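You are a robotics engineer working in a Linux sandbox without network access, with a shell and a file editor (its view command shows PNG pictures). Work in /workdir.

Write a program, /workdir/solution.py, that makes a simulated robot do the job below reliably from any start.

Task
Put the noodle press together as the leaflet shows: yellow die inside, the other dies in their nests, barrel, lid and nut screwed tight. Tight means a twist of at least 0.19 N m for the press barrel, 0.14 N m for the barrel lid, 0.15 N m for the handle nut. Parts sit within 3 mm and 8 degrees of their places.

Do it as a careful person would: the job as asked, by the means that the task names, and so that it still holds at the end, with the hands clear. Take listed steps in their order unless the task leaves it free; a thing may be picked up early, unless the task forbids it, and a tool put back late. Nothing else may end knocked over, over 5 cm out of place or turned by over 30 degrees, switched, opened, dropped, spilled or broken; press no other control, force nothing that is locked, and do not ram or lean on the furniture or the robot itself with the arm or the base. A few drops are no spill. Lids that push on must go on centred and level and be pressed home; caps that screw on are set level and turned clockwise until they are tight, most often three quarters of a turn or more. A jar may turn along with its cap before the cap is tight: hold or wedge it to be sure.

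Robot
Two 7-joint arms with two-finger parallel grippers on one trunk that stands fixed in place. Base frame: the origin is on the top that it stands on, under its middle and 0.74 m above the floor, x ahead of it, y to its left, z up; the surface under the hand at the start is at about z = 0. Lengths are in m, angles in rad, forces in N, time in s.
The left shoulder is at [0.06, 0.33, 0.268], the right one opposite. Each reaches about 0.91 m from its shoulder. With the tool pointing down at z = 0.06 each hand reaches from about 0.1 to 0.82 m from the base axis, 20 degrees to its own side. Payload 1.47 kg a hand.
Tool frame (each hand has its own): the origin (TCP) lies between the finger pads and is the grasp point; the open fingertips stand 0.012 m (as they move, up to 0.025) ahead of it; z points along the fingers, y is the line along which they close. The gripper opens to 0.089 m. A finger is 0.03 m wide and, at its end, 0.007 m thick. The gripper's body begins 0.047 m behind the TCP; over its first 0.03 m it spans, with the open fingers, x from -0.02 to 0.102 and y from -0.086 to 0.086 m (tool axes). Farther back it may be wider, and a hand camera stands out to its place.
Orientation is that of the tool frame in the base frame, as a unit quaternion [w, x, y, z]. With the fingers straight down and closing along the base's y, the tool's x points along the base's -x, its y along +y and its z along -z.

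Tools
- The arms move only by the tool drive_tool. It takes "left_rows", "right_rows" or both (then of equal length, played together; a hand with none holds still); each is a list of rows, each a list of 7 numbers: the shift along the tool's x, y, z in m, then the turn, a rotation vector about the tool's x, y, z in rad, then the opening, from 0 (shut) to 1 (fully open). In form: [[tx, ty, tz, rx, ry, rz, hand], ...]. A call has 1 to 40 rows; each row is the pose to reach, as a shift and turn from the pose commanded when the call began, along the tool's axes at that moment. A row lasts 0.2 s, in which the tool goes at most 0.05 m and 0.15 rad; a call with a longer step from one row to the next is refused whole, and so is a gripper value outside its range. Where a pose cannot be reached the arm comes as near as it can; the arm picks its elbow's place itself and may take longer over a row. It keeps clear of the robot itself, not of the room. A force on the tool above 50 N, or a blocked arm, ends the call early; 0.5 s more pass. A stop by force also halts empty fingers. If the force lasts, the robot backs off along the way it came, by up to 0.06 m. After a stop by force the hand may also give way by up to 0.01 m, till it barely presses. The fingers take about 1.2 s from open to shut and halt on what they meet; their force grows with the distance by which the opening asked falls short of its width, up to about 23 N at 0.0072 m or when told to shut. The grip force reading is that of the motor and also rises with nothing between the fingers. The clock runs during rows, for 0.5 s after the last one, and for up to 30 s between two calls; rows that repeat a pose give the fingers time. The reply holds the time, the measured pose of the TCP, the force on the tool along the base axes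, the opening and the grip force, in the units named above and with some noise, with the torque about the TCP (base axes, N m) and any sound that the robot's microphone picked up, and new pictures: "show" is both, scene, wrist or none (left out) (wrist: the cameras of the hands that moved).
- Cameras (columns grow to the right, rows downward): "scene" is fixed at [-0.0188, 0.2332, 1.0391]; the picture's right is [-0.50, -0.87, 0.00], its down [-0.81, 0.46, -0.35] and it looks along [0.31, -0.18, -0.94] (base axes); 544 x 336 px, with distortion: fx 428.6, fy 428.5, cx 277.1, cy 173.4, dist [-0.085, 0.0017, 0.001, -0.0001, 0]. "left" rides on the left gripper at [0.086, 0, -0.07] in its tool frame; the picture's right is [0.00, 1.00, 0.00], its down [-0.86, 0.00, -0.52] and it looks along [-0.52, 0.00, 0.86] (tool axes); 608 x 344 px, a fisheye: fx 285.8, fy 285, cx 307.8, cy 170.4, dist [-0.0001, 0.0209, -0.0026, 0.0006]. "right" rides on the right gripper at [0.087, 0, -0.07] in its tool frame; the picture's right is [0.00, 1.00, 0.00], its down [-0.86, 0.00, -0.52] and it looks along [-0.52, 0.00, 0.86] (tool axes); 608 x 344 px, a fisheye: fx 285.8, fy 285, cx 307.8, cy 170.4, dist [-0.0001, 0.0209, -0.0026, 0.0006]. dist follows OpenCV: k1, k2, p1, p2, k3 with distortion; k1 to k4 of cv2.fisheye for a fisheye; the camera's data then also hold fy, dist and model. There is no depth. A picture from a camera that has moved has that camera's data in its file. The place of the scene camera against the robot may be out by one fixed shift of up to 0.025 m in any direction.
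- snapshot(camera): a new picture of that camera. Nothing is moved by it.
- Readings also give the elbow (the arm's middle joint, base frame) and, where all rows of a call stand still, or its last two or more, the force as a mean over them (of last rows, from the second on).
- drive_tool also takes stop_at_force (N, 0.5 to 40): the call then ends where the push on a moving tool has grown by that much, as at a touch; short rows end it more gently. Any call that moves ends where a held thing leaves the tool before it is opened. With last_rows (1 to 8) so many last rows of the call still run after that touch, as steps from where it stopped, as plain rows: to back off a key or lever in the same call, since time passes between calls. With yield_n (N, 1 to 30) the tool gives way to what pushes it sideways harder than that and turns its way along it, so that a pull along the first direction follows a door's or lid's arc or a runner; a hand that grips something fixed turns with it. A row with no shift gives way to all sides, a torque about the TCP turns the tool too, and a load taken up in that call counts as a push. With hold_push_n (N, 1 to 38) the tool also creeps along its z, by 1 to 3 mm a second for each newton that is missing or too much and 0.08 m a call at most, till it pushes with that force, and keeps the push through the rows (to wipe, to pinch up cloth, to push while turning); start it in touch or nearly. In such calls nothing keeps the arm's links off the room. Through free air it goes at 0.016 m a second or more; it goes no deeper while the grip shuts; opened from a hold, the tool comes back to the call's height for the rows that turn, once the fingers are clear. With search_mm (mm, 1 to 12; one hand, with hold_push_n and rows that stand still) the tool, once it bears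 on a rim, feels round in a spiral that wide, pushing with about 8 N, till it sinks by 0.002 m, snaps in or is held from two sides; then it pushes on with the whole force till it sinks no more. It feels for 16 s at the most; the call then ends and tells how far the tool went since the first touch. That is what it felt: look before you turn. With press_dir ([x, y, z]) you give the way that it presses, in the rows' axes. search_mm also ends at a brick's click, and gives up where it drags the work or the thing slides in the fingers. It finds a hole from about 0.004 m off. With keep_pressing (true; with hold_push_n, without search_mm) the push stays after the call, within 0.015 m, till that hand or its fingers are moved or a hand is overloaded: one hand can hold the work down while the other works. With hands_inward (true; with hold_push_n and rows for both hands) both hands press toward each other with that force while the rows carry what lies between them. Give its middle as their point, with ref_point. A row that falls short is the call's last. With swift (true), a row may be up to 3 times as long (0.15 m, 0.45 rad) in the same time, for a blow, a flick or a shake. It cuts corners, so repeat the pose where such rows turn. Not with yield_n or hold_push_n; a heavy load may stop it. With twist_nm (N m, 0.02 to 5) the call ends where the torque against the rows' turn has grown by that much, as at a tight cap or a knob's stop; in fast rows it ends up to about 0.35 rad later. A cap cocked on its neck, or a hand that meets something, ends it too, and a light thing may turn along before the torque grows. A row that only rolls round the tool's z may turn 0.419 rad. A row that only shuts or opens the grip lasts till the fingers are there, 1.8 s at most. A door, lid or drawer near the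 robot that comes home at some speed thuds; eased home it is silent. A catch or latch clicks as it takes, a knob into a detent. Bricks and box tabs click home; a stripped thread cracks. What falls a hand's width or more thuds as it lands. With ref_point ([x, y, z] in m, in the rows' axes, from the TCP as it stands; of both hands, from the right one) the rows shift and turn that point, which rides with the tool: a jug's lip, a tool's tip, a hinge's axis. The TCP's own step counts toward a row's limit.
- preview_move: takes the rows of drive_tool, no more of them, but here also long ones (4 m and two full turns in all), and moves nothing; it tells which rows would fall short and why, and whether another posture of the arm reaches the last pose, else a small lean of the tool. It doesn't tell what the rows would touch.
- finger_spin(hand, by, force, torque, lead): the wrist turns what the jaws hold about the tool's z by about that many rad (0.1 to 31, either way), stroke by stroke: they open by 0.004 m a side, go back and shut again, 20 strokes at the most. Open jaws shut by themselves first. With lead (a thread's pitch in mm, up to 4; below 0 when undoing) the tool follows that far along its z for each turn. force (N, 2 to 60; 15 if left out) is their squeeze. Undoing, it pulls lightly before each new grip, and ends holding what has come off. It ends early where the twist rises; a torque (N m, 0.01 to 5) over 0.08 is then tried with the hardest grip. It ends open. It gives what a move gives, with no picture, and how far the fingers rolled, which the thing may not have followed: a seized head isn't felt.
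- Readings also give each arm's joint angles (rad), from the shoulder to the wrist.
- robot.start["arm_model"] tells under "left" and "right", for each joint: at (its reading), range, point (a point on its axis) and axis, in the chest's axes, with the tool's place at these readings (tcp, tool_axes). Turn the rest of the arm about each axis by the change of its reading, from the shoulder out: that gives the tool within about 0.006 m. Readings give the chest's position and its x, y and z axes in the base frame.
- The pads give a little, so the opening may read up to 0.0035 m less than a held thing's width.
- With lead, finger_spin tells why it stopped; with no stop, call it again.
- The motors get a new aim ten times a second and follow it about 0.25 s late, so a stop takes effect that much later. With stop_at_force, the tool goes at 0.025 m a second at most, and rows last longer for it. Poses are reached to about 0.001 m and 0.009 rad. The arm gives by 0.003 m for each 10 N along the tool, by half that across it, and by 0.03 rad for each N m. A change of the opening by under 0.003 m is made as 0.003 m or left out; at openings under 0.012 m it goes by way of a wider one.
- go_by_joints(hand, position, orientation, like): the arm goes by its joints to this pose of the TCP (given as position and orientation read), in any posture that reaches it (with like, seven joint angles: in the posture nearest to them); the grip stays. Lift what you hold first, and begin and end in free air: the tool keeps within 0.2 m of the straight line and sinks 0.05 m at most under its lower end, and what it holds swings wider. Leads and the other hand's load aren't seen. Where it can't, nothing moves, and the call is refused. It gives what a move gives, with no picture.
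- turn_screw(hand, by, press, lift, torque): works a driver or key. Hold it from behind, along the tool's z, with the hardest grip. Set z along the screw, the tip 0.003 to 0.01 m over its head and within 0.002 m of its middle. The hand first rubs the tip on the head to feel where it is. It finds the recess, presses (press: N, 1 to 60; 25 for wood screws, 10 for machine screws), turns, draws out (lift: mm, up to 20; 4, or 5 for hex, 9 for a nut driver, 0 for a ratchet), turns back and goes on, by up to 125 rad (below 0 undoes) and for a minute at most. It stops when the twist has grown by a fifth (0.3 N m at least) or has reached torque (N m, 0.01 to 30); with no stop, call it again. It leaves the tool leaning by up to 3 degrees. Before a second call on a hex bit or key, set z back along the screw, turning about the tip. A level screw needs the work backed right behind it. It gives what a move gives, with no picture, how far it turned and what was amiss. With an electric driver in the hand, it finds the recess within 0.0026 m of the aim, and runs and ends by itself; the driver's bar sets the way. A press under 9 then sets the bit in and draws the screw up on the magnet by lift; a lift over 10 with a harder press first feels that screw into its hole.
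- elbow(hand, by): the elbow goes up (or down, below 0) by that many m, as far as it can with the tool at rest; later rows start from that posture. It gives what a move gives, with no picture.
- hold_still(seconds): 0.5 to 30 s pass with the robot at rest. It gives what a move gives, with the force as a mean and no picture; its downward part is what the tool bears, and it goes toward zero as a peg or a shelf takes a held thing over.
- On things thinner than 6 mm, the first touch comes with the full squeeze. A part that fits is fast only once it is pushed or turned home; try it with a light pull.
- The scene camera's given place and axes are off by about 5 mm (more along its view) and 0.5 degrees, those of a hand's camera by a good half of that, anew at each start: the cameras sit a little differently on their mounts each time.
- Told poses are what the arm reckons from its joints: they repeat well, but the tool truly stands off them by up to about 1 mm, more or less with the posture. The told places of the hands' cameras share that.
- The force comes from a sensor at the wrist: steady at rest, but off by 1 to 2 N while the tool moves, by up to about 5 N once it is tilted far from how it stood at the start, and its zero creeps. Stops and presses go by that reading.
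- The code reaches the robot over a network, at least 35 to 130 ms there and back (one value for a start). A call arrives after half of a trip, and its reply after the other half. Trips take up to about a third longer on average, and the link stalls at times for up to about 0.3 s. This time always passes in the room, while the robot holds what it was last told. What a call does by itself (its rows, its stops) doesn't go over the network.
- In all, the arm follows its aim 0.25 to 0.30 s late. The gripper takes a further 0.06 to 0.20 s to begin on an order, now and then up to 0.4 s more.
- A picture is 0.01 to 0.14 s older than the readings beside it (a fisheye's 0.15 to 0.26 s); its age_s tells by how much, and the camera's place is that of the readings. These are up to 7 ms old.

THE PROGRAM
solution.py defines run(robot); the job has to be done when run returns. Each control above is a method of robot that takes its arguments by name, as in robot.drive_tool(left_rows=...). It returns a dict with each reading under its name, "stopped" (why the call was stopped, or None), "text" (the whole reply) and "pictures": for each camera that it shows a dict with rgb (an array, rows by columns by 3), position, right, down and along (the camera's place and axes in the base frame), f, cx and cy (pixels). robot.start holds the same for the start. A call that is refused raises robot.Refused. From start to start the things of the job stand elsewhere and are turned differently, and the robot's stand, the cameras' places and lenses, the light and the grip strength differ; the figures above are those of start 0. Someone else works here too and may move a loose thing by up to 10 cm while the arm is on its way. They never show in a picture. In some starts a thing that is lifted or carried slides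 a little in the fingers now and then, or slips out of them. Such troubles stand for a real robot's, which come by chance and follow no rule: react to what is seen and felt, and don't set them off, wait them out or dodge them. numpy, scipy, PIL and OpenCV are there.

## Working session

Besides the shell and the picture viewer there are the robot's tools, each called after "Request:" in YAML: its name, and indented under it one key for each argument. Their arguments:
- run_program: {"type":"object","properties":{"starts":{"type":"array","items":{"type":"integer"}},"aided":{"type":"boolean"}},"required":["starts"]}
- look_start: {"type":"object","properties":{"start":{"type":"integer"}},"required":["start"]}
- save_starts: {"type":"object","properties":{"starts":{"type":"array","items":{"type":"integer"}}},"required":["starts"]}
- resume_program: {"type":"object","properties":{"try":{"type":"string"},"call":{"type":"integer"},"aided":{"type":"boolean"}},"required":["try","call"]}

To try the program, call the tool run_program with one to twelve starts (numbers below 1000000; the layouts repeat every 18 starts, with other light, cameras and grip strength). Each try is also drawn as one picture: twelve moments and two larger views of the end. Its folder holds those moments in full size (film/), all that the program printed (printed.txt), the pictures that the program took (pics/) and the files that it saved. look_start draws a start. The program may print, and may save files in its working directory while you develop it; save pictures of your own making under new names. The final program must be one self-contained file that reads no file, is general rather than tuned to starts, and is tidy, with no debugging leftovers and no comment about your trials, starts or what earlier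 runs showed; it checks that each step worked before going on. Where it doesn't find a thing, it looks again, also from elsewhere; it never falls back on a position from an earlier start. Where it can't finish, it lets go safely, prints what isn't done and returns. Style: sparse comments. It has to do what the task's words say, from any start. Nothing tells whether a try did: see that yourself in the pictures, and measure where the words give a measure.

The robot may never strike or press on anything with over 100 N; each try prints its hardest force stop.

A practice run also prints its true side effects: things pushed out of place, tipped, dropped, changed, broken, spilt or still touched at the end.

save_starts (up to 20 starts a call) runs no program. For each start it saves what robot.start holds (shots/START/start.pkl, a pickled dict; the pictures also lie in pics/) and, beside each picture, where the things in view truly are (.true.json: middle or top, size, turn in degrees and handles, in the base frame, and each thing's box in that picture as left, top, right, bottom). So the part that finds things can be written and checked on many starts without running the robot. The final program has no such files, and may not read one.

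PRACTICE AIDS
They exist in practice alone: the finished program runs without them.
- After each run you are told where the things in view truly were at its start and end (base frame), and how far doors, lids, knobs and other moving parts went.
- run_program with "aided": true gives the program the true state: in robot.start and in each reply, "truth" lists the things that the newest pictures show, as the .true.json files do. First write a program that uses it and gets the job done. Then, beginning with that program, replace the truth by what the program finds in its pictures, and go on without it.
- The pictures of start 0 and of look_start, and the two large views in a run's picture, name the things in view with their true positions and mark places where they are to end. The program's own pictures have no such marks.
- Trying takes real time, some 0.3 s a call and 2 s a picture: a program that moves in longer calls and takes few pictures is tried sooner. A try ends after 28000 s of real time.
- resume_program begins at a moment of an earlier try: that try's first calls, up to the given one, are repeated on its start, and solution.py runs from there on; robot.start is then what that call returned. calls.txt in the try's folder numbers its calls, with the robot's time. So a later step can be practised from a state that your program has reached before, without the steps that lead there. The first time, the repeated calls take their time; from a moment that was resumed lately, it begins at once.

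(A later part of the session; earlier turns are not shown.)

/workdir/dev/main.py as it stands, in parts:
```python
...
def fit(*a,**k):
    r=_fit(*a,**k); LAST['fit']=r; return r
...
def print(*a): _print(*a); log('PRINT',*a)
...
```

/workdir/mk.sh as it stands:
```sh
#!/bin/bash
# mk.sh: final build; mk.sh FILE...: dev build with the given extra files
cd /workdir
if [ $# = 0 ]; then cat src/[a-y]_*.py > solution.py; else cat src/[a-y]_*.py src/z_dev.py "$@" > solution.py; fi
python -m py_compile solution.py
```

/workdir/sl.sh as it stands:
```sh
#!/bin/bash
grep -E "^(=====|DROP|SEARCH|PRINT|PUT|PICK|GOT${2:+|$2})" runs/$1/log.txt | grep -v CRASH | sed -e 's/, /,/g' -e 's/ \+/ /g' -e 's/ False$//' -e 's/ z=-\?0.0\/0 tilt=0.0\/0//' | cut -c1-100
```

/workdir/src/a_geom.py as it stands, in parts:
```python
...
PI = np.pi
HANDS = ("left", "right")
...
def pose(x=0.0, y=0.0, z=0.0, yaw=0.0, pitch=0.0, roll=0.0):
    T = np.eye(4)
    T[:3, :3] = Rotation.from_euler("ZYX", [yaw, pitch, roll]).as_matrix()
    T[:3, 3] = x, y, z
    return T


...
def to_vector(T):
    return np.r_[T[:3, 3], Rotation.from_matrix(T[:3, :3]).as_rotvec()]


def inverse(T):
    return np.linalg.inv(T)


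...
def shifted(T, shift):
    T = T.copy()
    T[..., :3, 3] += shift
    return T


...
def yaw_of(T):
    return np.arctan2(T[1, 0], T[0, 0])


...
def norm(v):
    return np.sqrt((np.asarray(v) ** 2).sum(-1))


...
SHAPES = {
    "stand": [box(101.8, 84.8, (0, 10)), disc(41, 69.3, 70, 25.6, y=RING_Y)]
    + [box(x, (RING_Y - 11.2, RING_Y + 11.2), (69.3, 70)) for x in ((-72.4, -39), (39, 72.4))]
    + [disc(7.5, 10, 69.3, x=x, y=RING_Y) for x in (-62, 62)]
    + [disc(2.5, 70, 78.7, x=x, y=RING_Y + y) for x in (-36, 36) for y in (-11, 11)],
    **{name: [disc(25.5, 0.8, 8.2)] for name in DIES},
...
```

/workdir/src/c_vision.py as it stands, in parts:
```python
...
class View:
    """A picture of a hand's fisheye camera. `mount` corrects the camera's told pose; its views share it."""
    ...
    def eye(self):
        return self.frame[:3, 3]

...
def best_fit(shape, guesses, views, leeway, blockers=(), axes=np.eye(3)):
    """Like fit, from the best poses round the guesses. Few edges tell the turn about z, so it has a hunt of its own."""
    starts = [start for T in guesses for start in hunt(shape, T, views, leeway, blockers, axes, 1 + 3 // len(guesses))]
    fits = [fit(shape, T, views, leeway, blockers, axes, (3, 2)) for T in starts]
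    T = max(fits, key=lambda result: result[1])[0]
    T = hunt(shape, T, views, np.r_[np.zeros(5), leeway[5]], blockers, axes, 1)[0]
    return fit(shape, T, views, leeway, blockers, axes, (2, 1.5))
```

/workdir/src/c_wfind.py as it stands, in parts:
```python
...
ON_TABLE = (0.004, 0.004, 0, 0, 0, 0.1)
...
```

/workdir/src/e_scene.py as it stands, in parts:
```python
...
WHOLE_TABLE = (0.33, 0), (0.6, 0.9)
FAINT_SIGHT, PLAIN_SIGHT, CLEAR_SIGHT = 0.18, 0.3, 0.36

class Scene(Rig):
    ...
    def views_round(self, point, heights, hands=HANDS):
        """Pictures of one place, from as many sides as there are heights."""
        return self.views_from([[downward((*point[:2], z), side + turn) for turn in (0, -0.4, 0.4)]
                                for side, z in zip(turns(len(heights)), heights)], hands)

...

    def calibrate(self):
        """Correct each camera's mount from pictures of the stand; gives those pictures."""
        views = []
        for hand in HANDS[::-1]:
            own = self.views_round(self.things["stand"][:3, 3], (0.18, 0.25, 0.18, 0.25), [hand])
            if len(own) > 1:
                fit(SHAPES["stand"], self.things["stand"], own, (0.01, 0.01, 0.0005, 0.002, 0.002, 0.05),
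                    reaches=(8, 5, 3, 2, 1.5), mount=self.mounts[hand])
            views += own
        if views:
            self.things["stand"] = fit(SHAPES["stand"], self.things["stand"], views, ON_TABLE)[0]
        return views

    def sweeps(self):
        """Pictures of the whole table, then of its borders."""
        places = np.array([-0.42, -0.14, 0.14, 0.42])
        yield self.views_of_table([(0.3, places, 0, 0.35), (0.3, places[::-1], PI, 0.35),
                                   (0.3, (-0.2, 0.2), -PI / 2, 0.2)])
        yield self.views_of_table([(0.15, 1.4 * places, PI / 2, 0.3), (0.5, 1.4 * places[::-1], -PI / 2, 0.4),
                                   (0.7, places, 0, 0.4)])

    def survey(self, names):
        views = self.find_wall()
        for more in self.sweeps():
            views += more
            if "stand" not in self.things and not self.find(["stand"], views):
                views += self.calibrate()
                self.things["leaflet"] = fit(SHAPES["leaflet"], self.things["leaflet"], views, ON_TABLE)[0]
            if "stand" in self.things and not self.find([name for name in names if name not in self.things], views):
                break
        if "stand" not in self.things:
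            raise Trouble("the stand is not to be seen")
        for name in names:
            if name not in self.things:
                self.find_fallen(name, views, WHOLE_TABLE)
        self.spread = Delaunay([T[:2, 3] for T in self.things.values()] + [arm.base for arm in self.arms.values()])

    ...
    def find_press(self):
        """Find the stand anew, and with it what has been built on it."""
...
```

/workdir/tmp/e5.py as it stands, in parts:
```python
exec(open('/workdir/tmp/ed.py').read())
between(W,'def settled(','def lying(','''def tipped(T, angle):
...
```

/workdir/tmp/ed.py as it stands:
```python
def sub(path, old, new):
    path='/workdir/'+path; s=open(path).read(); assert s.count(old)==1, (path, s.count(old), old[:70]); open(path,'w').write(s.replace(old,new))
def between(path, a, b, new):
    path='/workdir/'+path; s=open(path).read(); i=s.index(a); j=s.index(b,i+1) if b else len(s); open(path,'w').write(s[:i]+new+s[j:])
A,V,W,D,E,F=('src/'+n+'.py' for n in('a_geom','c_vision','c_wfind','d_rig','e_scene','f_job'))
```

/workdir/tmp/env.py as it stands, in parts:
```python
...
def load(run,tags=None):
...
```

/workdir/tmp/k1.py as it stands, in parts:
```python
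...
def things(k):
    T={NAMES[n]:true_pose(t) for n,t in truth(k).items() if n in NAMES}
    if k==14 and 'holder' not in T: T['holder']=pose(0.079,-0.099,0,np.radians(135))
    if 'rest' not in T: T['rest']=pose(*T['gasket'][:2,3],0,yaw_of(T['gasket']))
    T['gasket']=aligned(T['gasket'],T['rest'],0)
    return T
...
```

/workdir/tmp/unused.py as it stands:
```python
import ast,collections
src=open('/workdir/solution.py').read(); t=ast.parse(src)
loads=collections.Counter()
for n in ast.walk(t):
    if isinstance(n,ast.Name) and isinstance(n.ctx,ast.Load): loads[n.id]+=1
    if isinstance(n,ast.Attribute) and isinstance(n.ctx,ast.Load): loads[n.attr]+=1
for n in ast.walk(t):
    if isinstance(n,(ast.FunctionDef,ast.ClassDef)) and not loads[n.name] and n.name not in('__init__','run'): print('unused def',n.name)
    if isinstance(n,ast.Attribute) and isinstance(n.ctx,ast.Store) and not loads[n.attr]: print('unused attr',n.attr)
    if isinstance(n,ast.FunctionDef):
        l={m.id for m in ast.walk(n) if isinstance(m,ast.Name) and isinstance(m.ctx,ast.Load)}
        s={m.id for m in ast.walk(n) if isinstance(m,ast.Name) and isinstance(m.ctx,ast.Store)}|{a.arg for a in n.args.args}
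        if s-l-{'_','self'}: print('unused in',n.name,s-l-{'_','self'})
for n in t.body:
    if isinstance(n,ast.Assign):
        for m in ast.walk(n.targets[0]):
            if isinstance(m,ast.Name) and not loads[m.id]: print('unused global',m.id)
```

```bash
cd /workdir && cp -r src /tmp/src_1600 && python - <<'EOF'
exec(open('tmp/ed.py').read())
open('/workdir/'+V,'a').write('''

def fit_mount(shape, T, views):
    """Correct the mount that the views share from a shape on the table near T; gives what fit gives."""
    mount, trials = views[0].mount, []
    mount[:] = np.eye(4)
    guesses = [best_fit(shape, [T], [view], (0.008, 0.008, 0, 0, 0, 0.04))[0] for view in views]
    for guess in guesses + [np.mean(guesses, 0)]:
        T, support = fit(shape, levelled(guess), views, (0.01, 0.01, 0.0005, 0.002, 0.002, 0.05),
                         reaches=(8, 5, 3, 2, 1.5), mount=mount)
        trials.append((levelled(T), support, mount.copy()))
        mount[:] = np.eye(4)
    T, support, mount[:] = max(trials, key=lambda trial: trial[1])
    return T, support
''')
between(E,'    def calibrate(self):','    def sweeps(self):','''    def calibrate(self, hand, tries=3):
        """Correct a camera's mount from pictures of the stand; gives those pictures."""
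        views = self.views_round(self.things["stand"][:3, 3], (0.18, 0.25, 0.18, 0.25), [hand])
        if len(views) > 1:
            self.things["stand"], support = fit_mount(SHAPES["stand"], self.things["stand"], views)
            if support < SURE_SIGHT and tries > 1:
                self.find_press()
                return self.calibrate(hand, tries - 1)
        return views

''')
sub(E,'''                views += self.calibrate()
                self.things["leaflet"] = fit(SHAPES["leaflet"], self.things["leaflet"], views, ON_TABLE)[0]
''','''                close = self.calibrate("right") + self.calibrate("left")
                views += close
                for name, own in (("stand", close or views), ("leaflet", views)):
                    self.things[name] = fit(SHAPES[name], self.things[name], own, ON_TABLE)[0]
''')
sub(E,'FAINT_SIGHT, PLAIN_SIGHT, CLEAR_SIGHT = 0.18, 0.3, 0.36','FAINT_SIGHT, PLAIN_SIGHT, CLEAR_SIGHT, SURE_SIGHT = 0.18, 0.3, 0.36, 0.45')
EOF
cat src/a_geom.py; cat dev/main.py
```

```text
"""Put the noodle press together with two arms, guided by the hand cameras and by touch."""
import itertools

import cv2
import numpy as np
from scipy.optimize import linear_sum_assignment
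from scipy.sparse.csgraph import dijkstra
from scipy.spatial import Delaunay
from scipy.spatial.transform import Rotation

PI = np.pi
HANDS = ("left", "right")


class Trouble(Exception):
    """A step did not work."""


# ---------------------------------------------------------------- poses (4 x 4 matrices)

def pose(x=0.0, y=0.0, z=0.0, yaw=0.0, pitch=0.0, roll=0.0):
    T = np.eye(4)
    T[:3, :3] = Rotation.from_euler("ZYX", [yaw, pitch, roll]).as_matrix()
    T[:3, 3] = x, y, z
    return T


def from_vector(v):
    T = np.eye(4)
    T[:3, :3] = Rotation.from_rotvec(v[3:]).as_matrix()
    T[:3, 3] = v[:3]
    return T


def to_vector(T):
    return np.r_[T[:3, 3], Rotation.from_matrix(T[:3, :3]).as_rotvec()]


def inverse(T):
    return np.linalg.inv(T)


def carry(T, points):
    return points @ np.swapaxes(T[..., :3, :3], -1, -2) + T[..., None, :3, 3]


def shifted(T, shift):
    T = T.copy()
    T[..., :3, 3] += shift
    return T


def raised(T, height):
    return shifted(T, (0, 0, height))


def downward(point, heading, lean=0.0):
    """Tool pointing down with its camera looking along `heading`; lean tips the fingers back."""
    return pose(*point, heading) @ np.diag([-1.0, 1, -1, 1]) @ pose(pitch=lean)


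def yaw_of(T):
    return np.arctan2(T[1, 0], T[0, 0])


def tilt_of(T):
    return np.arccos(np.clip(T[2, 2], -1, 1))


def wrap(angle, period=2 * PI):
    return (angle + period / 2) % period - period / 2


def aligned(T, like, period):
    """T turned about its own z by whole periods (with 0, freely), as near as it gets to `like`."""
    turn = yaw_of(inverse(T) @ like)
    return T @ pose(yaw=turn - wrap(turn, period) if period else turn)


def norm(v):
    return np.sqrt((np.asarray(v) ** 2).sum(-1))


def turns(count):
    return np.arange(count) * 2 * PI / count


def ring(count):
    return np.c_[np.cos(turns(count)), np.sin(turns(count))].round(9)


# ---------------------------------------------------------------- shapes

class Solid:
    """A box, or with a radius a cylinder or tube about its z."""

    def __init__(self, frame, half, radius=0.0, bore=0.0):
        self.frame, self.half, self.radius, self.bore = frame, np.array(half), radius, bore

    def moved(self, T):
        return Solid(T @ self.frame, self.half, self.radius, self.bore)

    def corners(self):
        rim = self.radius * ring(16) + np.sign(ring(16)) * self.half[:2]
        return carry(self.frame, np.array([(x, y, side * self.half[2]) for x, y in rim for side in (-1, 1)]))

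    def balls(self, spacing=0.014):
        """Spheres (x, y, z, r) that fill the solid."""
        half = self.half + (self.radius, self.radius, 0)
        r = half.min()
        counts = np.ceil(2 * (half - r) / max(spacing, r) - 1e-6).astype(int) + 1
        grid = np.array(list(itertools.product(*map(np.linspace, r - half, half - r, counts))))
        if self.radius:
            grid[:, :2] *= np.minimum(1, (self.radius - r) / (norm(grid[:, :2]) + 1e-9))[:, None]
        return np.c_[carry(self.frame, grid), np.full(len(grid), r)]


def box(x, y, z):
    """From (low, high) along each axis, in mm; a lone number stands for plus and minus."""
    low, high = np.array([(-a, a) if np.isscalar(a) else a for a in (x, y, z)]).T / 1000
    return Solid(pose(*(low + high) / 2), (high - low) / 2)


def disc(radius, low, high, bore=0.0, x=0.0, y=0.0):
    """In mm."""
    return Solid(pose(x / 1000, y / 1000, (low + high) / 2000), (0, 0, (high - low) / 2000), radius / 1000, bore / 1000)


def placed(shape, T):
    return [solid.moved(T) for solid in shape]


def hull_of(shape):
    return np.vstack([np.zeros(3)] + [solid.corners() for solid in shape])


def balls_of(shape):
    return np.vstack([solid.balls() for solid in shape])


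def distance(solids, points):
    """From each point to the nearest solid; below zero inside one."""
    flat = points.reshape(-1, 3)
    nearest = np.full(len(flat), np.inf)
    for solid in solids:
        out = np.abs((flat - solid.frame[:3, 3]) @ solid.frame[:3, :3]) - solid.half
        side = np.hypot(out[:, 0], out[:, 1]) - solid.radius if solid.radius else out[:, :2].max(1)
        gap = np.hypot(np.maximum(side, 0), np.maximum(out[:, 2], 0)) + np.minimum(np.maximum(side, out[:, 2]), 0)
        nearest = np.minimum(nearest, gap)
    return nearest.reshape(points.shape[:-1])


# Each thing has its origin in the middle of its foot, and z up as it stands in the press.
DIES = ("green die", "orange die", "blue die", "yellow die")
RING_Y, NEST_Y, NEST_PITCH = 37.0, -48.0, 65.5
BOARD = pose(0, -0.095, 0, roll=np.radians(62))
SHAPES = {
    "stand": [box(101.8, 84.8, (0, 10)), disc(41, 69.3, 70, 25.6, y=RING_Y)]
    + [box(x, (RING_Y - 11.2, RING_Y + 11.2), (69.3, 70)) for x in ((-72.4, -39), (39, 72.4))]
    + [disc(7.5, 10, 69.3, x=x, y=RING_Y) for x in (-62, 62)]
    + [disc(2.5, 70, 78.7, x=x, y=RING_Y + y) for x in (-36, 36) for y in (-11, 11)],
    **{name: [disc(25.5, 0.8, 8.2)] for name in DIES},
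    "holder": [disc(29.45, 6.5, 29.7, 26.55), disc(25, 0, 8, 19.5)]
    + [box(x, 6, (6.5, 13)) for x in ((-40, -29), (29, 40))],
    "rest": [box(35.5, 35.5, (0, 2))] + [box(x, 35, (2, 14)) for x in ((-14, -8.2), (8.2, 14))],
    "gasket": [disc(25.7, 0.5, 4.5, 22.8)],
    "barrel": [disc(25.5, 0, 10.5), disc(27.4, 10.5, 43.3), disc(25.5, 43.3, 69.5), disc(25.5, 69.5, 80),
               disc(22.5, 0, 80)],
    "plunger": [disc(22.2, 0.5, 9.7), disc(6, 9.7, 104.3), box(4, 4, (104.3, 121)), disc(3, 121, 131.5)],
    "lid": [disc(29.1, 0.4, 17.5, 26.3), disc(28.6, 14, 17.9, 6.3)],
    "buffer ring": [disc(13.95, 1, 11, 6.5)],
    "handle": [box(59.8, 12, (0, 16)), box(4.5, 4.5, (16, 16.01))],
    "nut": [disc(12.6, 0.7, 16.3)],
    "leaflet": placed([box(210, (0, 297), (-1, 0))], BOARD),
}
HOLES = {
    "green die": list(itertools.product((-9, -3, 3, 9), range(-12, 13, 6))),
    "orange die": 12 * ring(7),
    "blue die": list(itertools.product(range(-12, 13, 4), (-9, 0, 9))),
    "yellow die": np.vstack([5 * k * ring(6 * k) for k in (1, 2, 3)]),
}
BEHIND_LEAFLET = [box(3000, (97, 3000), (-800, 2000)), box(210, (-90, 97), (0, 8)), box(210, (-45, 97), (0, 90)),
                  box(210, (0, 97), (0, 175))]

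LAST={}
Part.middle=lambda p,T: middle_of(p.name,T)
_fit=fit
def fit(*a,**k):
    r=_fit(*a,**k); LAST['fit']=r; return r
def vec(A,B):
    v=np.r_[1000*(B[:3,3]-A[:3,3]),np.degrees(Rotation.from_matrix(B[:3,:3]@A[:3,:3].T).as_rotvec())]; return v.round(1).tolist()
_free=free_fit
def free_fit(name,T,views,b):
    r=_free(name,T,views,b)
    if sys._getframe(1).f_code.co_name=='find_fallen': log('  CLOSE'.strip(),name,f's={r[0]:.2f}',len(views),middle_of(name,r[1]).round(3),f'tilt {np.degrees(tilt_of(r[1])):.0f}','up' if right_way_up(name,r[1],views) else 'over')
    return r
_tint=tint
def tint(*a):
    LAST['tint']=_tint(*a); return LAST['tint']
import sys
_print=print
def print(*a): _print(*a); log('PRINT',*a)
class Dev(Job):
    def tr(s,n):
        t=s.robot.truth.get(n); return f"true={t['centre']} z={t['foot_top_z']} yaw={t['yaw']} tilt={t.get('tilt')}" if t else ''
    def err(s,n,T):
        t=s.robot.truth.get(n)
        if not t: return ''
        p=[p for p in PARTS if p.name==n]; m=p[0].middle(T) if p else T[:3,3]
        return f"err={(1000*(m-t['centre']))[:2].round(1).tolist()} z={1000*T[2,3]:.1f}/{1000*t['foot_top_z'][0]:.0f} tilt={np.degrees(tilt_of(T)):.1f}/{t.get('tilt')} yaw={np.degrees(yaw_of(T)):.0f}/{t['yaw']:.0f}"
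    def note(s,tag):
        s.robot.tag=tag
        pickle.dump(dict(n=s.robot.n,meta=tag,things=dict(s.things),held=dict(s.held),mounts={h:m.copy() for h,m in s.mounts.items()},press=list(s.press)),s.robot.g); s.robot.g.flush()
    def survey(s,names):
        s.robot.tag='survey'; super().survey(names); s.note('surveyed')
        for n,T in s.things.items(): log('FOUND',n,s.err(n,T))
    def mount(s,p): log('=====' if not s.attempt else '--- again',p.name,f'call {s.robot.n} cpu {time.process_time():.0f}'); s.note('place '+p.name); return super().mount(p)
    def search(s,p):
        s.note('search '+p.name)
        try: return super().search(p)
        finally: log('SEARCH',p.name,s.err(p.name,s.things[p.name]) if p.name in s.things else '',p.name in s.press); s.note('searched '+p.name)
    def tighten(s,p): log('===== tighten',p.name,f'call {s.robot.n}'); s.note('tighten '+p.name); return super().tighten(p)
    def pick(s,p,spot,grip): log('PICK',p.name,spot.hand,f'{spot.cost:.1f} lean {np.degrees(np.arccos(np.clip(-spot.goal[2,2],-1,1))):.0f}'); s.picking=p; return super().pick(p,spot,grip)
    def put_down(s,p,spot): log('PUT',p.name,f'{spot.cost:.1f}',spot.goal[:3,3]); return super().put_down(p,spot)
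    def sight(s,h,p):
        s.note('sight '+p.name)
        try: return super().sight(h,p)
        finally: log('SIGHT',p.name,s.err(p.name,s.things[p.name]) if p.name in s.things else '',f"s={LAST['fit'][1]:.2f}")
    def insert(s,h,p):
        s.robot.tag='insert '+p.name; return super().insert(h,p)
    def sight_grip(s,h,p,v):
        s.note('grip '+p.name); g=s.held[h][1]; r=super().sight_grip(h,p,v); F=LAST['fit']; t=s.tool(h)
        fr=best_fit(p.shape,[t@g],[v],(0.004,0.0003,0.004,0.003,0.1,0.05),axes=t[:3,:3])
        tr=s.robot.truth[p.name]; sl=1000*(carry(inverse(t),np.array([tr['centre']]))[0]-s.true_grip)
        log('GRIP',p.name,s.err(p.name,F[0]),f"s={F[1]:.2f}",'ch',vec(g,inverse(t)@F[0])[:1],f'free s={fr[1]:.2f}',np.array(vec(g,inverse(t)@fr[0]))[[0,2,4]].tolist(),'slide',sl.round(0).tolist()); return r
    def jaws(s,h,w):
        r=super().jaws(h,w)
        if getattr(s,'picking',None) and w<s.picking.width: s.true_grip=carry(inverse(s.tool(h)),np.array([s.robot.truth[s.picking.name]['centre']]))[0]; s.picking=None
        return r
    def sight_press(s,v,p,b):
        T=s.target(p,0); r=super().sight_press(v,p,b); log('PRESS',s.err('stand',s.things['stand']),f"s={LAST['fit'][1]:.2f}",'change',vec(T,s.target(p,0))[:2],'axis',s.target(p,0)[:2,3]); return r
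    def check(s,h,p,z):
        s.robot.tag='check '+p.name; s.note('check '+p.name)
        return super().check(h,p,z)
    def seen_in_place(s,p,z,views):
        try: return super().seen_in_place(p,z,views)
        finally: log('CHECK',p.name,s.err(p.name,LAST['fit'][0]),f"s={LAST['fit'][1]*LAST.get('tint',0)**.5:.2f}",'off',vec(s.target(p,z),LAST['fit'][0])[:2],s.tr(p.name))
def attempted(step,*a):
    try: step(*a)
    except Trouble as e: print(e); return False
    except Exception: print('CRASH',traceback.format_exc()[-500:]); return False
    return True
_run=run
def run(robot):
    global Job
    spy=Spy(robot); spy.g=open('meta.pkl','wb'); Job=Dev
    try: _run(spy)
    except Exception: print('CRASH',traceback.format_exc()[-600:]); log(traceback.format_exc())
```

```bash
cd /workdir && python - <<'EOF'
exec(open('tmp/ed.py').read())
sub(A,'''def wrap(angle''','''def levelled(T):
    return pose(*T[:2, 3], 0, yaw_of(T))


def wrap(angle''')
EOF
cat > tmp/h3.py <<'EOF'
exec(open('/workdir/tmp/env.py').read())
rng=np.random.default_rng(2)
S=SHAPES['stand']; worst=[]
for f in sorted(glob.glob('/tmp/cal/*.pkl'))[int(sys.argv[1])::2]:
    D=pickle.load(open(f,'rb')); true=D['true']; V=[]
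    for d in D['views']:
        v=View.__new__(View); v.__dict__.update(d); V.append(v)
    line=os.path.basename(f)[:-4]
    for h in HANDS:
        own=[v for v in V if v.hand==h]; mount=np.eye(4)
        for v in own: v.mount=mount
        T,s=fit_mount(S,D['first'],own); m=mount.copy()
        a=rng.uniform(0,2*PI); T2,s2=fit_mount(S,shifted(true,0.02*np.array([np.cos(a),np.sin(a),0])),own)
        line+=f' {h[0]} {s:.2f}/{s2:.2f} e={1000*norm((T-true)[:2,3]):.1f} dm={1000*norm(to_vector(inverse(D["mounts"][h])@m)[:3]):.1f}'
    print(line,flush=True)
EOF
(OMP_NUM_THREADS=1 timeout 560 python tmp/h3.py 0 > /tmp/h2a.txt 2>&1 & OMP_NUM_THREADS=1 timeout 560 python tmp/h3.py 1 > /tmp/h2b.txt 2>&1; wait); sort /tmp/h2a.txt /tmp/h2b.txt
```

```text
029_start7 l 0.62/0.61 e=1.8 dm=0.0 r 0.70/0.70 e=1.2 dm=0.0
030_start0 l 0.65/0.65 e=1.3 dm=0.0 r 0.70/0.70 e=0.7 dm=0.0
030_start2 l 0.58/0.58 e=0.8 dm=0.0 r 0.67/0.67 e=0.7 dm=0.0
030_start3 l 0.71/0.71 e=1.8 dm=0.0 r 0.67/0.67 e=0.8 dm=0.0
030_start4 l 0.71/0.71 e=2.2 dm=0.0 r 0.68/0.68 e=1.2 dm=0.0
030_start5 l 0.67/0.67 e=1.0 dm=0.0 r 0.72/0.72 e=0.7 dm=0.0
030_start6 l 0.62/0.62 e=0.5 dm=0.0 r 0.72/0.72 e=0.5 dm=0.0
031_start1 l 0.61/0.61 e=1.0 dm=0.0 r 0.70/0.70 e=0.7 dm=0.0
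031_start14 l 0.64/0.64 e=1.4 dm=0.0 r 0.60/0.60 e=1.1 dm=0.0
031_start15 l 0.73/0.73 e=1.3 dm=0.0 r 0.72/0.72 e=0.3 dm=0.0
031_start17 l 0.68/0.68 e=0.9 dm=0.0 r 0.71/0.71 e=1.3 dm=0.0
031_start3 l 0.69/0.69 e=1.8 dm=0.0 r 0.66/0.66 e=0.8 dm=0.0
031_start9 l 0.69/0.69 e=1.6 dm=0.0 r 0.65/0.65 e=0.7 dm=0.0
032_start22 l 0.68/0.68 e=0.2 dm=0.0 r 0.58/0.58 e=1.1 dm=0.0
032_start24 l 0.62/0.62 e=0.7 dm=0.0 r 0.74/0.74 e=0.3 dm=0.0
032_start29 l 0.67/0.67 e=1.5 dm=0.0 r 0.68/0.68 e=0.5 dm=0.0
032_start30 l 0.62/0.62 e=1.4 dm=0.0 r 0.62/0.62 e=0.4 dm=0.0
032_start31 l 0.70/0.70 e=0.6 dm=0.0 r 0.74/0.74 e=1.0 dm=0.0
032_start33 l 0.65/0.65 e=1.4 dm=0.0 r 0.62/0.62 e=0.4 dm=0.0
033_start10 l 0.66/0.66 e=0.5 dm=0.0 r 0.68/0.68 e=1.3 dm=0.0
033_start14 l 0.64/0.64 e=1.3 dm=0.0 r 0.60/0.60 e=1.0 dm=0.0
033_start16 l 0.66/0.66 e=1.4 dm=0.0 r 0.70/0.70 e=1.8 dm=0.0
033_start2 l 0.58/0.58 e=1.1 dm=0.0 r 0.67/0.67 e=0.7 dm=0.0
033_start24 l 0.65/0.65 e=0.5 dm=0.0 r 0.74/0.74 e=0.2 dm=0.0
033_start8 l 0.66/0.66 e=1.0 dm=0.0 r 0.68/0.68 e=0.9 dm=0.0
035_start11 l 0.70/0.70 e=0.6 dm=0.0 r 0.69/0.69 e=1.0 dm=0.0
035_start13 l 0.66/0.66 e=0.3 dm=0.0 r 0.72/0.72 e=0.9 dm=0.0
035_start6 l 0.63/0.63 e=0.6 dm=0.0 r 0.73/0.73 e=0.6 dm=0.0
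035_start8 l 0.67/0.67 e=1.1 dm=0.0 r 0.68/0.68 e=0.8 dm=0.0
036_start11 l 0.69/0.69 e=0.6 dm=0.0 r 0.69/0.69 e=1.0 dm=0.0
036_start13 l 0.69/0.69 e=0.3 dm=0.0 r 0.72/0.72 e=1.0 dm=0.0
036_start9 l 0.71/0.71 e=1.8 dm=0.0 r 0.65/0.65 e=0.8 dm=0.0
037_start12 l 0.73/0.73 e=0.6 dm=0.0 r 0.71/0.71 e=1.0 dm=0.0
037_start13 l 0.69/0.69 e=0.4 dm=0.0 r 0.73/0.73 e=0.9 dm=0.0
041_start100 l 0.71/0.71 e=0.7 dm=0.0 r 0.72/0.72 e=0.2 dm=0.0
041_start101 l 0.65/0.65 e=0.9 dm=0.0 r 0.69/0.69 e=0.4 dm=0.0
041_start105 l 0.72/0.72 e=0.8 dm=0.0 r 0.74/0.74 e=0.8 dm=0.0
042_start102 l 0.61/0.61 e=1.6 dm=0.0 r 0.72/0.72 e=0.5 dm=0.0
042_start103 l 0.65/0.65 e=0.8 dm=0.0 r 0.72/0.72 e=0.5 dm=0.0
042_start104 l 0.68/0.68 e=0.8 dm=0.0 r 0.66/0.66 e=1.2 dm=0.0
042_start106 l 0.56/0.56 e=1.2 dm=0.0 r 0.75/0.75 e=1.2 dm=0.0
042_start107 l 0.68/0.68 e=1.1 dm=0.0 r 0.66/0.66 e=0.6 dm=0.0
042_start108 l 0.65/0.65 e=1.0 dm=0.0 r 0.71/0.71 e=0.4 dm=0.0
044_start109 l 0.63/0.63 e=0.1 dm=0.0 r 0.65/0.65 e=1.8 dm=0.0
044_start110 l 0.69/0.69 e=1.5 dm=0.0 r 0.69/0.69 e=1.5 dm=0.0
044_start111 l 0.68/0.68 e=1.4 dm=0.0 r 0.71/0.71 e=0.9 dm=0.0
044_start112 l 0.71/0.71 e=0.7 dm=0.0 r 0.74/0.74 e=1.7 dm=0.0
044_start113 l 0.55/0.55 e=0.5 dm=0.0 r 0.71/0.71 e=0.7 dm=0.0
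044_start114 l 0.68/0.68 e=1.2 dm=0.0 r 0.68/0.68 e=2.0 dm=0.0
046_start115 l 0.67/0.67 e=0.5 dm=0.0 r 0.69/0.69 e=1.7 dm=4.4
046_start116 l 0.70/0.70 e=0.7 dm=0.0 r 0.67/0.67 e=1.3 dm=0.0
046_start117 l 0.58/0.58 e=0.6 dm=0.0 r 0.75/0.75 e=0.6 dm=0.0
046_start118 l 0.67/0.67 e=2.2 dm=0.0 r 0.69/0.69 e=0.3 dm=0.0
046_start119 l 0.63/0.63 e=0.7 dm=0.0 r 0.72/0.72 e=0.3 dm=0.0
046_start120 l 0.64/0.64 e=2.0 dm=0.0 r 0.67/0.66 e=1.4 dm=0.0
```

```bash
cd /workdir && ./sl.sh 046_start115 'CHECK|GRIP' | sed -n 1,70p
```

```text
===== green die call 123 cpu 53
PICK green die left 0.7 lean 0
GRIP green die err=[0.5,1.2] z=53.6/52 tilt=0.4/0 yaw=-80/-80 s=0.57 ch [0.3] free s=0.50 [-1.1,0.0,
CHECK green die err=[0.2,1.4] z=10.0/10 tilt=0.0/0 yaw=104/-80 s=0.60 off [1.2,2.3] true=[0.274,-0.0
===== orange die call 148 cpu 55
PICK orange die left 0.8 lean 0
PRINT the orange die slipped out
PRINT a viewpoint was left out: the left arm left its way (stopped (left hand): the held thing left 
CHECK orange die err=[-37.4,157.7] z=10.0/0 tilt=0.0/0 yaw=99/-80 s=0.03 off [1.1,-3.8] true=[0.305,
SEARCH orange die err=[-0.0,0.5] yaw=23/-80
PICK orange die left 0.8 lean 0
GRIP orange die err=[-0.4,1.3] z=54.2/53 tilt=0.4/0 yaw=50/-3 s=0.68 ch [2.0] free s=0.68 [1.8,-1.7,
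CHECK orange die err=[-0.5,0.5] z=10.0/10 tilt=0.0/0 yaw=101/-4 s=0.67 off [1.1,-0.3] true=[0.263,0.
===== blue die call 233 cpu 74
PICK blue die right 0.3 lean 0
PRINT the blue die has slid in the fingers
PUT blue die 0.3 [0.4599 0.0898 0.0316]
PICK blue die right 0.5 lean 0
PRINT the blue die has slid in the fingers
PUT blue die 0.3 [0.3699 0.0898 0.0317]
PICK blue die right 0.7 lean 0
GRIP blue die err=[-0.0,-0.2] z=53.9/52 tilt=0.3/0 yaw=-83/-81 s=0.22 ch [-0.8] free s=0.26 [-5.9,2.
CHECK blue die err=[-5.0,1.0] z=10.0/10 tilt=0.0/0 yaw=102/-80 s=0.70 off [1.1,-1.0] true=[0.251,0.0
===== holder call 296 cpu 90
PICK holder right 0.2 lean 0
PRINT the holder has slid in the fingers
PUT holder 0.2 [0.4 0.15 0.0439]
PICK holder right 0.2 lean 0
PRINT the holder has slid in the fingers
PUT holder 0.1 [0.4 0.15 0.044]
PICK holder right 0.5 lean 0
GRIP holder err=[1.1,-0.8] z=109.3/110 tilt=0.1/0 yaw=107/-79 s=0.28 ch [-1.1] free s=0.30 [-10.5,4.
CHECK holder err=[4.8,-0.6] z=64.0/64 tilt=0.0/0 yaw=99/-81 s=0.44 off [-0.6,-1.1] true=[0.178,0.007
===== yellow die call 358 cpu 100
PICK yellow die right 0.3 lean 0
PRINT the yellow die has slid in the fingers
PUT yellow die 0.2 [0.4 0.15 0.0322]
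PICK yellow die right 0.4 lean 0
PRINT the yellow die has slid in the fingers
PUT yellow die 0.4 [0.4002 0.2399 0.0316]
PICK yellow die right 0.5 lean 0
GRIP yellow die err=[2.0,2.2] z=126.1/131 tilt=0.2/0 yaw=43/100 s=0.20 ch [2.2] free s=0.25 [8.6,-4.
CHECK yellow die err=[-5.3,9.0] z=72.0/60 tilt=0.0/43 yaw=100/91 s=0.19 off [-4.2,4.9] true=[0.177,0
PRINT the yellow die does not seem to sit in its place
CHECK yellow die err=[4.4,-3.3] z=72.0/60 tilt=0.0/43 yaw=102/91 s=0.24 off [-1.5,-4.7] true=[0.177,
SEARCH yellow die err=[5.9,1.4] z=72.0/60 tilt=0.0/43 yaw=100/91 True
===== gasket call 447 cpu 129
PICK gasket left 2.4 lean 0
GRIP gasket err=[-0.8,1.3] z=131.3/130 tilt=0.4/1 yaw=77/-103 s=0.61 ch [-0.0] free s=0.54 [1.8,-3.2
CHECK gasket err=[-1.9,2.5] z=81.0/70 tilt=0.0/37 yaw=100/-106 s=0.13 off [0.4,-0.1] true=[0.181,0.0
===== barrel call 473 cpu 138
PICK barrel right 0.7 lean 52
PRINT the barrel slipped out
SEARCH barrel err=[-0.6,3.2] z=27.3/-9 tilt=90.0/90 yaw=-114/-114
PICK barrel right 1.3 lean 22
PUT barrel 1.1 [0.433 0.1427 0.0492]
PICK barrel right 0.0 lean 0
GRIP barrel err=[-1.2,-2.8] z=131.7/130 tilt=0.3/0 yaw=-36/-16 s=0.32 ch [0.1] free s=0.28 [6.2,-4.2
CHECK barrel err=[-78.2,36.0] z=94.0/7 tilt=0.0/163 yaw=98/142 s=0.10 off [-5.1,1.9] true=[0.251,-0.
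PRINT the barrel does not seem to sit in its place
CHECK barrel err=[-70.7,40.1] z=94.0/7 tilt=0.0/163 yaw=91/142 s=0.12 off [1.8,-1.0] true=[0.251,-0.
CHECK barrel err=[-69.9,40.3] z=86.0/7 tilt=0.0/163 yaw=97/142 s=0.13 off [2.6,-0.8] true=[0.251,-0.
SEARCH barrel err=[0.0,0.7] z=94.1/7 tilt=163.0/163 yaw=0/142
PICK barrel left 4.3 lean 43
PUT barrel 4.5 [0.4 0.0505 0.0464]
PICK barrel left 0.8 lean 37
PUT barrel 0.4 [0.3974 0.0838 0.0511]
PICK barrel right 0.1 lean 0
PRINT the barrel slipped out
SEARCH barrel err=[-0.5,-0.1] yaw=10/79
```

```bash
cd /workdir && for n in "yellow die" gasket; do echo "== $n"; for r in runs/0[34]*; do grep -E "^CHECK $n" $r/log.txt 2>/dev/null | sed -E "s/^CHECK $n err=\[([^]]*)\] z=[^ ]*\/([-0-9]*) tilt=[^ ]*\/([0-9]*) .* s=([0-9.]*) off (\[[^]]*\]).*/\4:t\3:z\2/" ; done | sort | tr '\n' ' '; echo; done
```

```text
== yellow die
0.12:t0:z72 0.13:t0:z72 0.13:t0:z72 0.15:t0:z72 0.15:t0:z72 0.16:t0:z72 0.17:t0:z72 0.18:t0:z72 0.19:t0:z72 0.19:t43:z60 0.21:t0:z72 0.22:t0:z72 0.23:t0:z72 0.23:t0:z72 0.23:t0:z72 0.24:t0:z72 0.24:t43:z60 0.25:t0:z72 0.25:t0:z72 0.26:t0:z72 0.26:t0:z72 0.28:t0:z72 0.28:t0:z72 0.29:t0:z72 0.29:t0:z72 0.29:t0:z72 0.30:t0:z72 0.31:t0:z72 0.33:t0:z72 0.34:t0:z72 0.34:t0:z72 0.34:t0:z72 0.35:t0:z72 0.35:t0:z72 0.36:t0:z72 0.36:t0:z72 0.38:t0:z72 0.39:t0:z72 0.43:t0:z72 0.45:t0:z72 0.45:t0:z72 0.47:t0:z72 0.47:t0:z72 0.47:t0:z72 0.48:t0:z72 0.50:t0:z72 0.51:t0:z72 0.53:t0:z72 
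== gasket
0.13:t37:z70 0.14:t0:z81 0.17:t14:z80 0.18:t16:z79 0.20:t0:z81 0.20:t15:z79 0.21:t0:z81 0.22:t0:z81 0.22:t16:z79 0.23:t0:z81 0.23:t0:z81 0.23:t14:z80 0.24:t0:z81 0.24:t0:z81 0.24:t0:z81 0.24:t15:z78 0.25:t0:z81 0.26:t0:z81 0.26:t0:z81 0.26:t0:z81 0.27:t0:z81 0.27:t0:z81 0.27:t15:z78 0.27:t19:z79 0.28:t0:z81 0.28:t15:z78 0.28:t180:z81 0.28:t19:z79 0.29:t0:z81 0.30:t19:z79 0.30:t19:z79 0.30:t19:z79 0.31:t0:z81 0.31:t0:z81 0.31:t19:z79 0.32:t0:z81 0.32:t19:z79 0.32:t19:z79 0.33:t0:z81 0.33:t0:z81 0.34:t15:z79 0.35:t0:z81 0.38:t0:z81 0.40:t0:z81 0.41:t21:z77 0.43:t0:z81 0.45:t20:z77 0.45:t20:z77 0.46:t0:z81 0.46:t0:z81 0.48:t0:z81 0.51:t0:z81 0.53:t0:z81 0.59:t0:z81 0.63:t0:z81 
```

```bash
cd /workdir && for s in 118 120; do ./sl.sh 046_start$s 'CHECK|GRIP' | awk '/===== gasket/,/===== tighten barrel/'; done; ./sl.sh 046_start120 'CHECK|GRIP|SIGHT' | awk '/===== buffer/,/===== handle/'
```

```text
===== gasket call 201 cpu 76
PICK gasket left 2.6 lean 0
GRIP gasket err=[1.3,-0.5] z=130.9/130 tilt=0.2/1 yaw=9/163 s=0.68 ch [-0.1] free s=0.68 [-0.4,-0.3,
CHECK gasket err=[-1.9,4.3] z=81.0/79 tilt=0.0/15 yaw=-54/162 s=0.34 off [-1.5,5.4] true=[0.427,0.19
PRINT the gasket does not seem to sit in its place
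CHECK gasket err=[1.3,1.3] z=81.0/79 tilt=0.0/15 yaw=-58/162 s=0.20 off [1.8,2.4] true=[0.427,0.199,
SEARCH gasket err=[-0.5,-1.1] z=81.0/79 tilt=0.0/15 yaw=-59/162 True
===== barrel call 233 cpu 89
PICK barrel right 1.6 lean 22
PUT barrel 0.8 [0.1673 0.003 0.0492]
PICK barrel right 0.2 lean 0
GRIP barrel err=[-0.3,0.3] z=129.4/130 tilt=0.4/0 yaw=-11/78 s=0.46 ch [0.0] free s=0.47 [-0.4,0.6,-
CHECK barrel err=[0.3,0.5] z=94.0/94 tilt=0.0/0 yaw=-58/78 s=0.39 off [0.2,1.9] true=[0.426,0.201,0.
===== tighten barrel call 271
===== gasket call 175 cpu 72
PICK gasket right 2.3 lean 0
GRIP gasket err=[1.2,-0.9] z=132.5/131 tilt=0.2/2 yaw=-18/159 s=0.62 ch [1.5] free s=0.67 [1.5,-2.3,
CHECK gasket err=[0.9,5.4] z=81.0/80 tilt=0.0/14 yaw=92/159 s=0.23 off [0.3,6.0] true=[0.357,-0.199,
PRINT the gasket does not seem to sit in its place
CHECK gasket err=[0.6,0.8] z=81.0/80 tilt=0.0/14 yaw=92/159 s=0.17 off [2.8,2.1] true=[0.357,-0.199,
SEARCH gasket err=[-2.2,-1.3] z=81.0/80 tilt=0.0/14 yaw=94/159 True
===== barrel call 212 cpu 92
PICK barrel right 1.4 lean 22
PUT barrel 0.8 [ 0.433 -0.4427 0.0492]
PICK barrel right 0.1 lean 0
GRIP barrel err=[1.1,0.1] z=130.3/131 tilt=0.2/0 yaw=7/92 s=0.57 ch [-0.9] free s=0.60 [-1.7,0.1,-0.
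CHECK barrel err=[1.2,0.8] z=94.0/94 tilt=0.0/0 yaw=94/92 s=0.39 off [0.1,0.2] true=[0.356,-0.2,0.13
===== tighten barrel call 254
===== buffer ring call 373 cpu 116
PICK buffer ring right 0.3 lean 0
SIGHT buffer ring err=[2.0,-0.3] yaw=-2/28 s=0.73
SIGHT buffer ring err=[1.0,-0.5] yaw=2/28 s=0.63
GRIP buffer ring err=[0.1,0.5] z=249.3/250 tilt=0.3/1 yaw=119/141 s=0.55 ch [0.5] free s=0.56 [0.1,-
CHECK buffer ring err=[-4.1,0.3] z=171.0/188 tilt=0.0/23 yaw=95/145 s=0.18 off [-5.1,-0.1] true=[0.3
PRINT the buffer ring does not seem to sit in its place
CHECK buffer ring err=[-3.6,5.5] z=171.0/188 tilt=0.0/23 yaw=97/145 s=0.13 off [-2.7,6.6] true=[0.35
SEARCH buffer ring err=[2.2,1.2] z=194.2/171 tilt=22.3/0 yaw=-20/161
PICK buffer ring left 0.7 lean 22
SIGHT buffer ring err=[0.7,-2.1] z=194.2/171 tilt=22.3/0 yaw=-15/160 s=0.51
SIGHT buffer ring err=[0.8,-5.4] z=194.2/171 tilt=22.3/0 yaw=-14/160 s=0.37
PRINT the fingers did not close on the buffer ring
CHECK buffer ring err=[0.9,0.8] z=171.0/171 tilt=0.0/0 yaw=89/160 s=0.63 off [-1.3,-0.9] true=[0.355
SEARCH buffer ring err=[2.2,1.7] z=171.0/171 tilt=0.0/0 yaw=94/160 True
===== handle call 506 cpu 139
```

```bash
cd /workdir && rm -rf /tmp/cal && python tmp/unused.py; awk 'length>120' src/[a-y]_*.py; ./mk.sh dev/main.py
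```

```text
unused def true_pose
unused in run {'Job'}
unused def __getattr__
unused in put_down {'s'}
```

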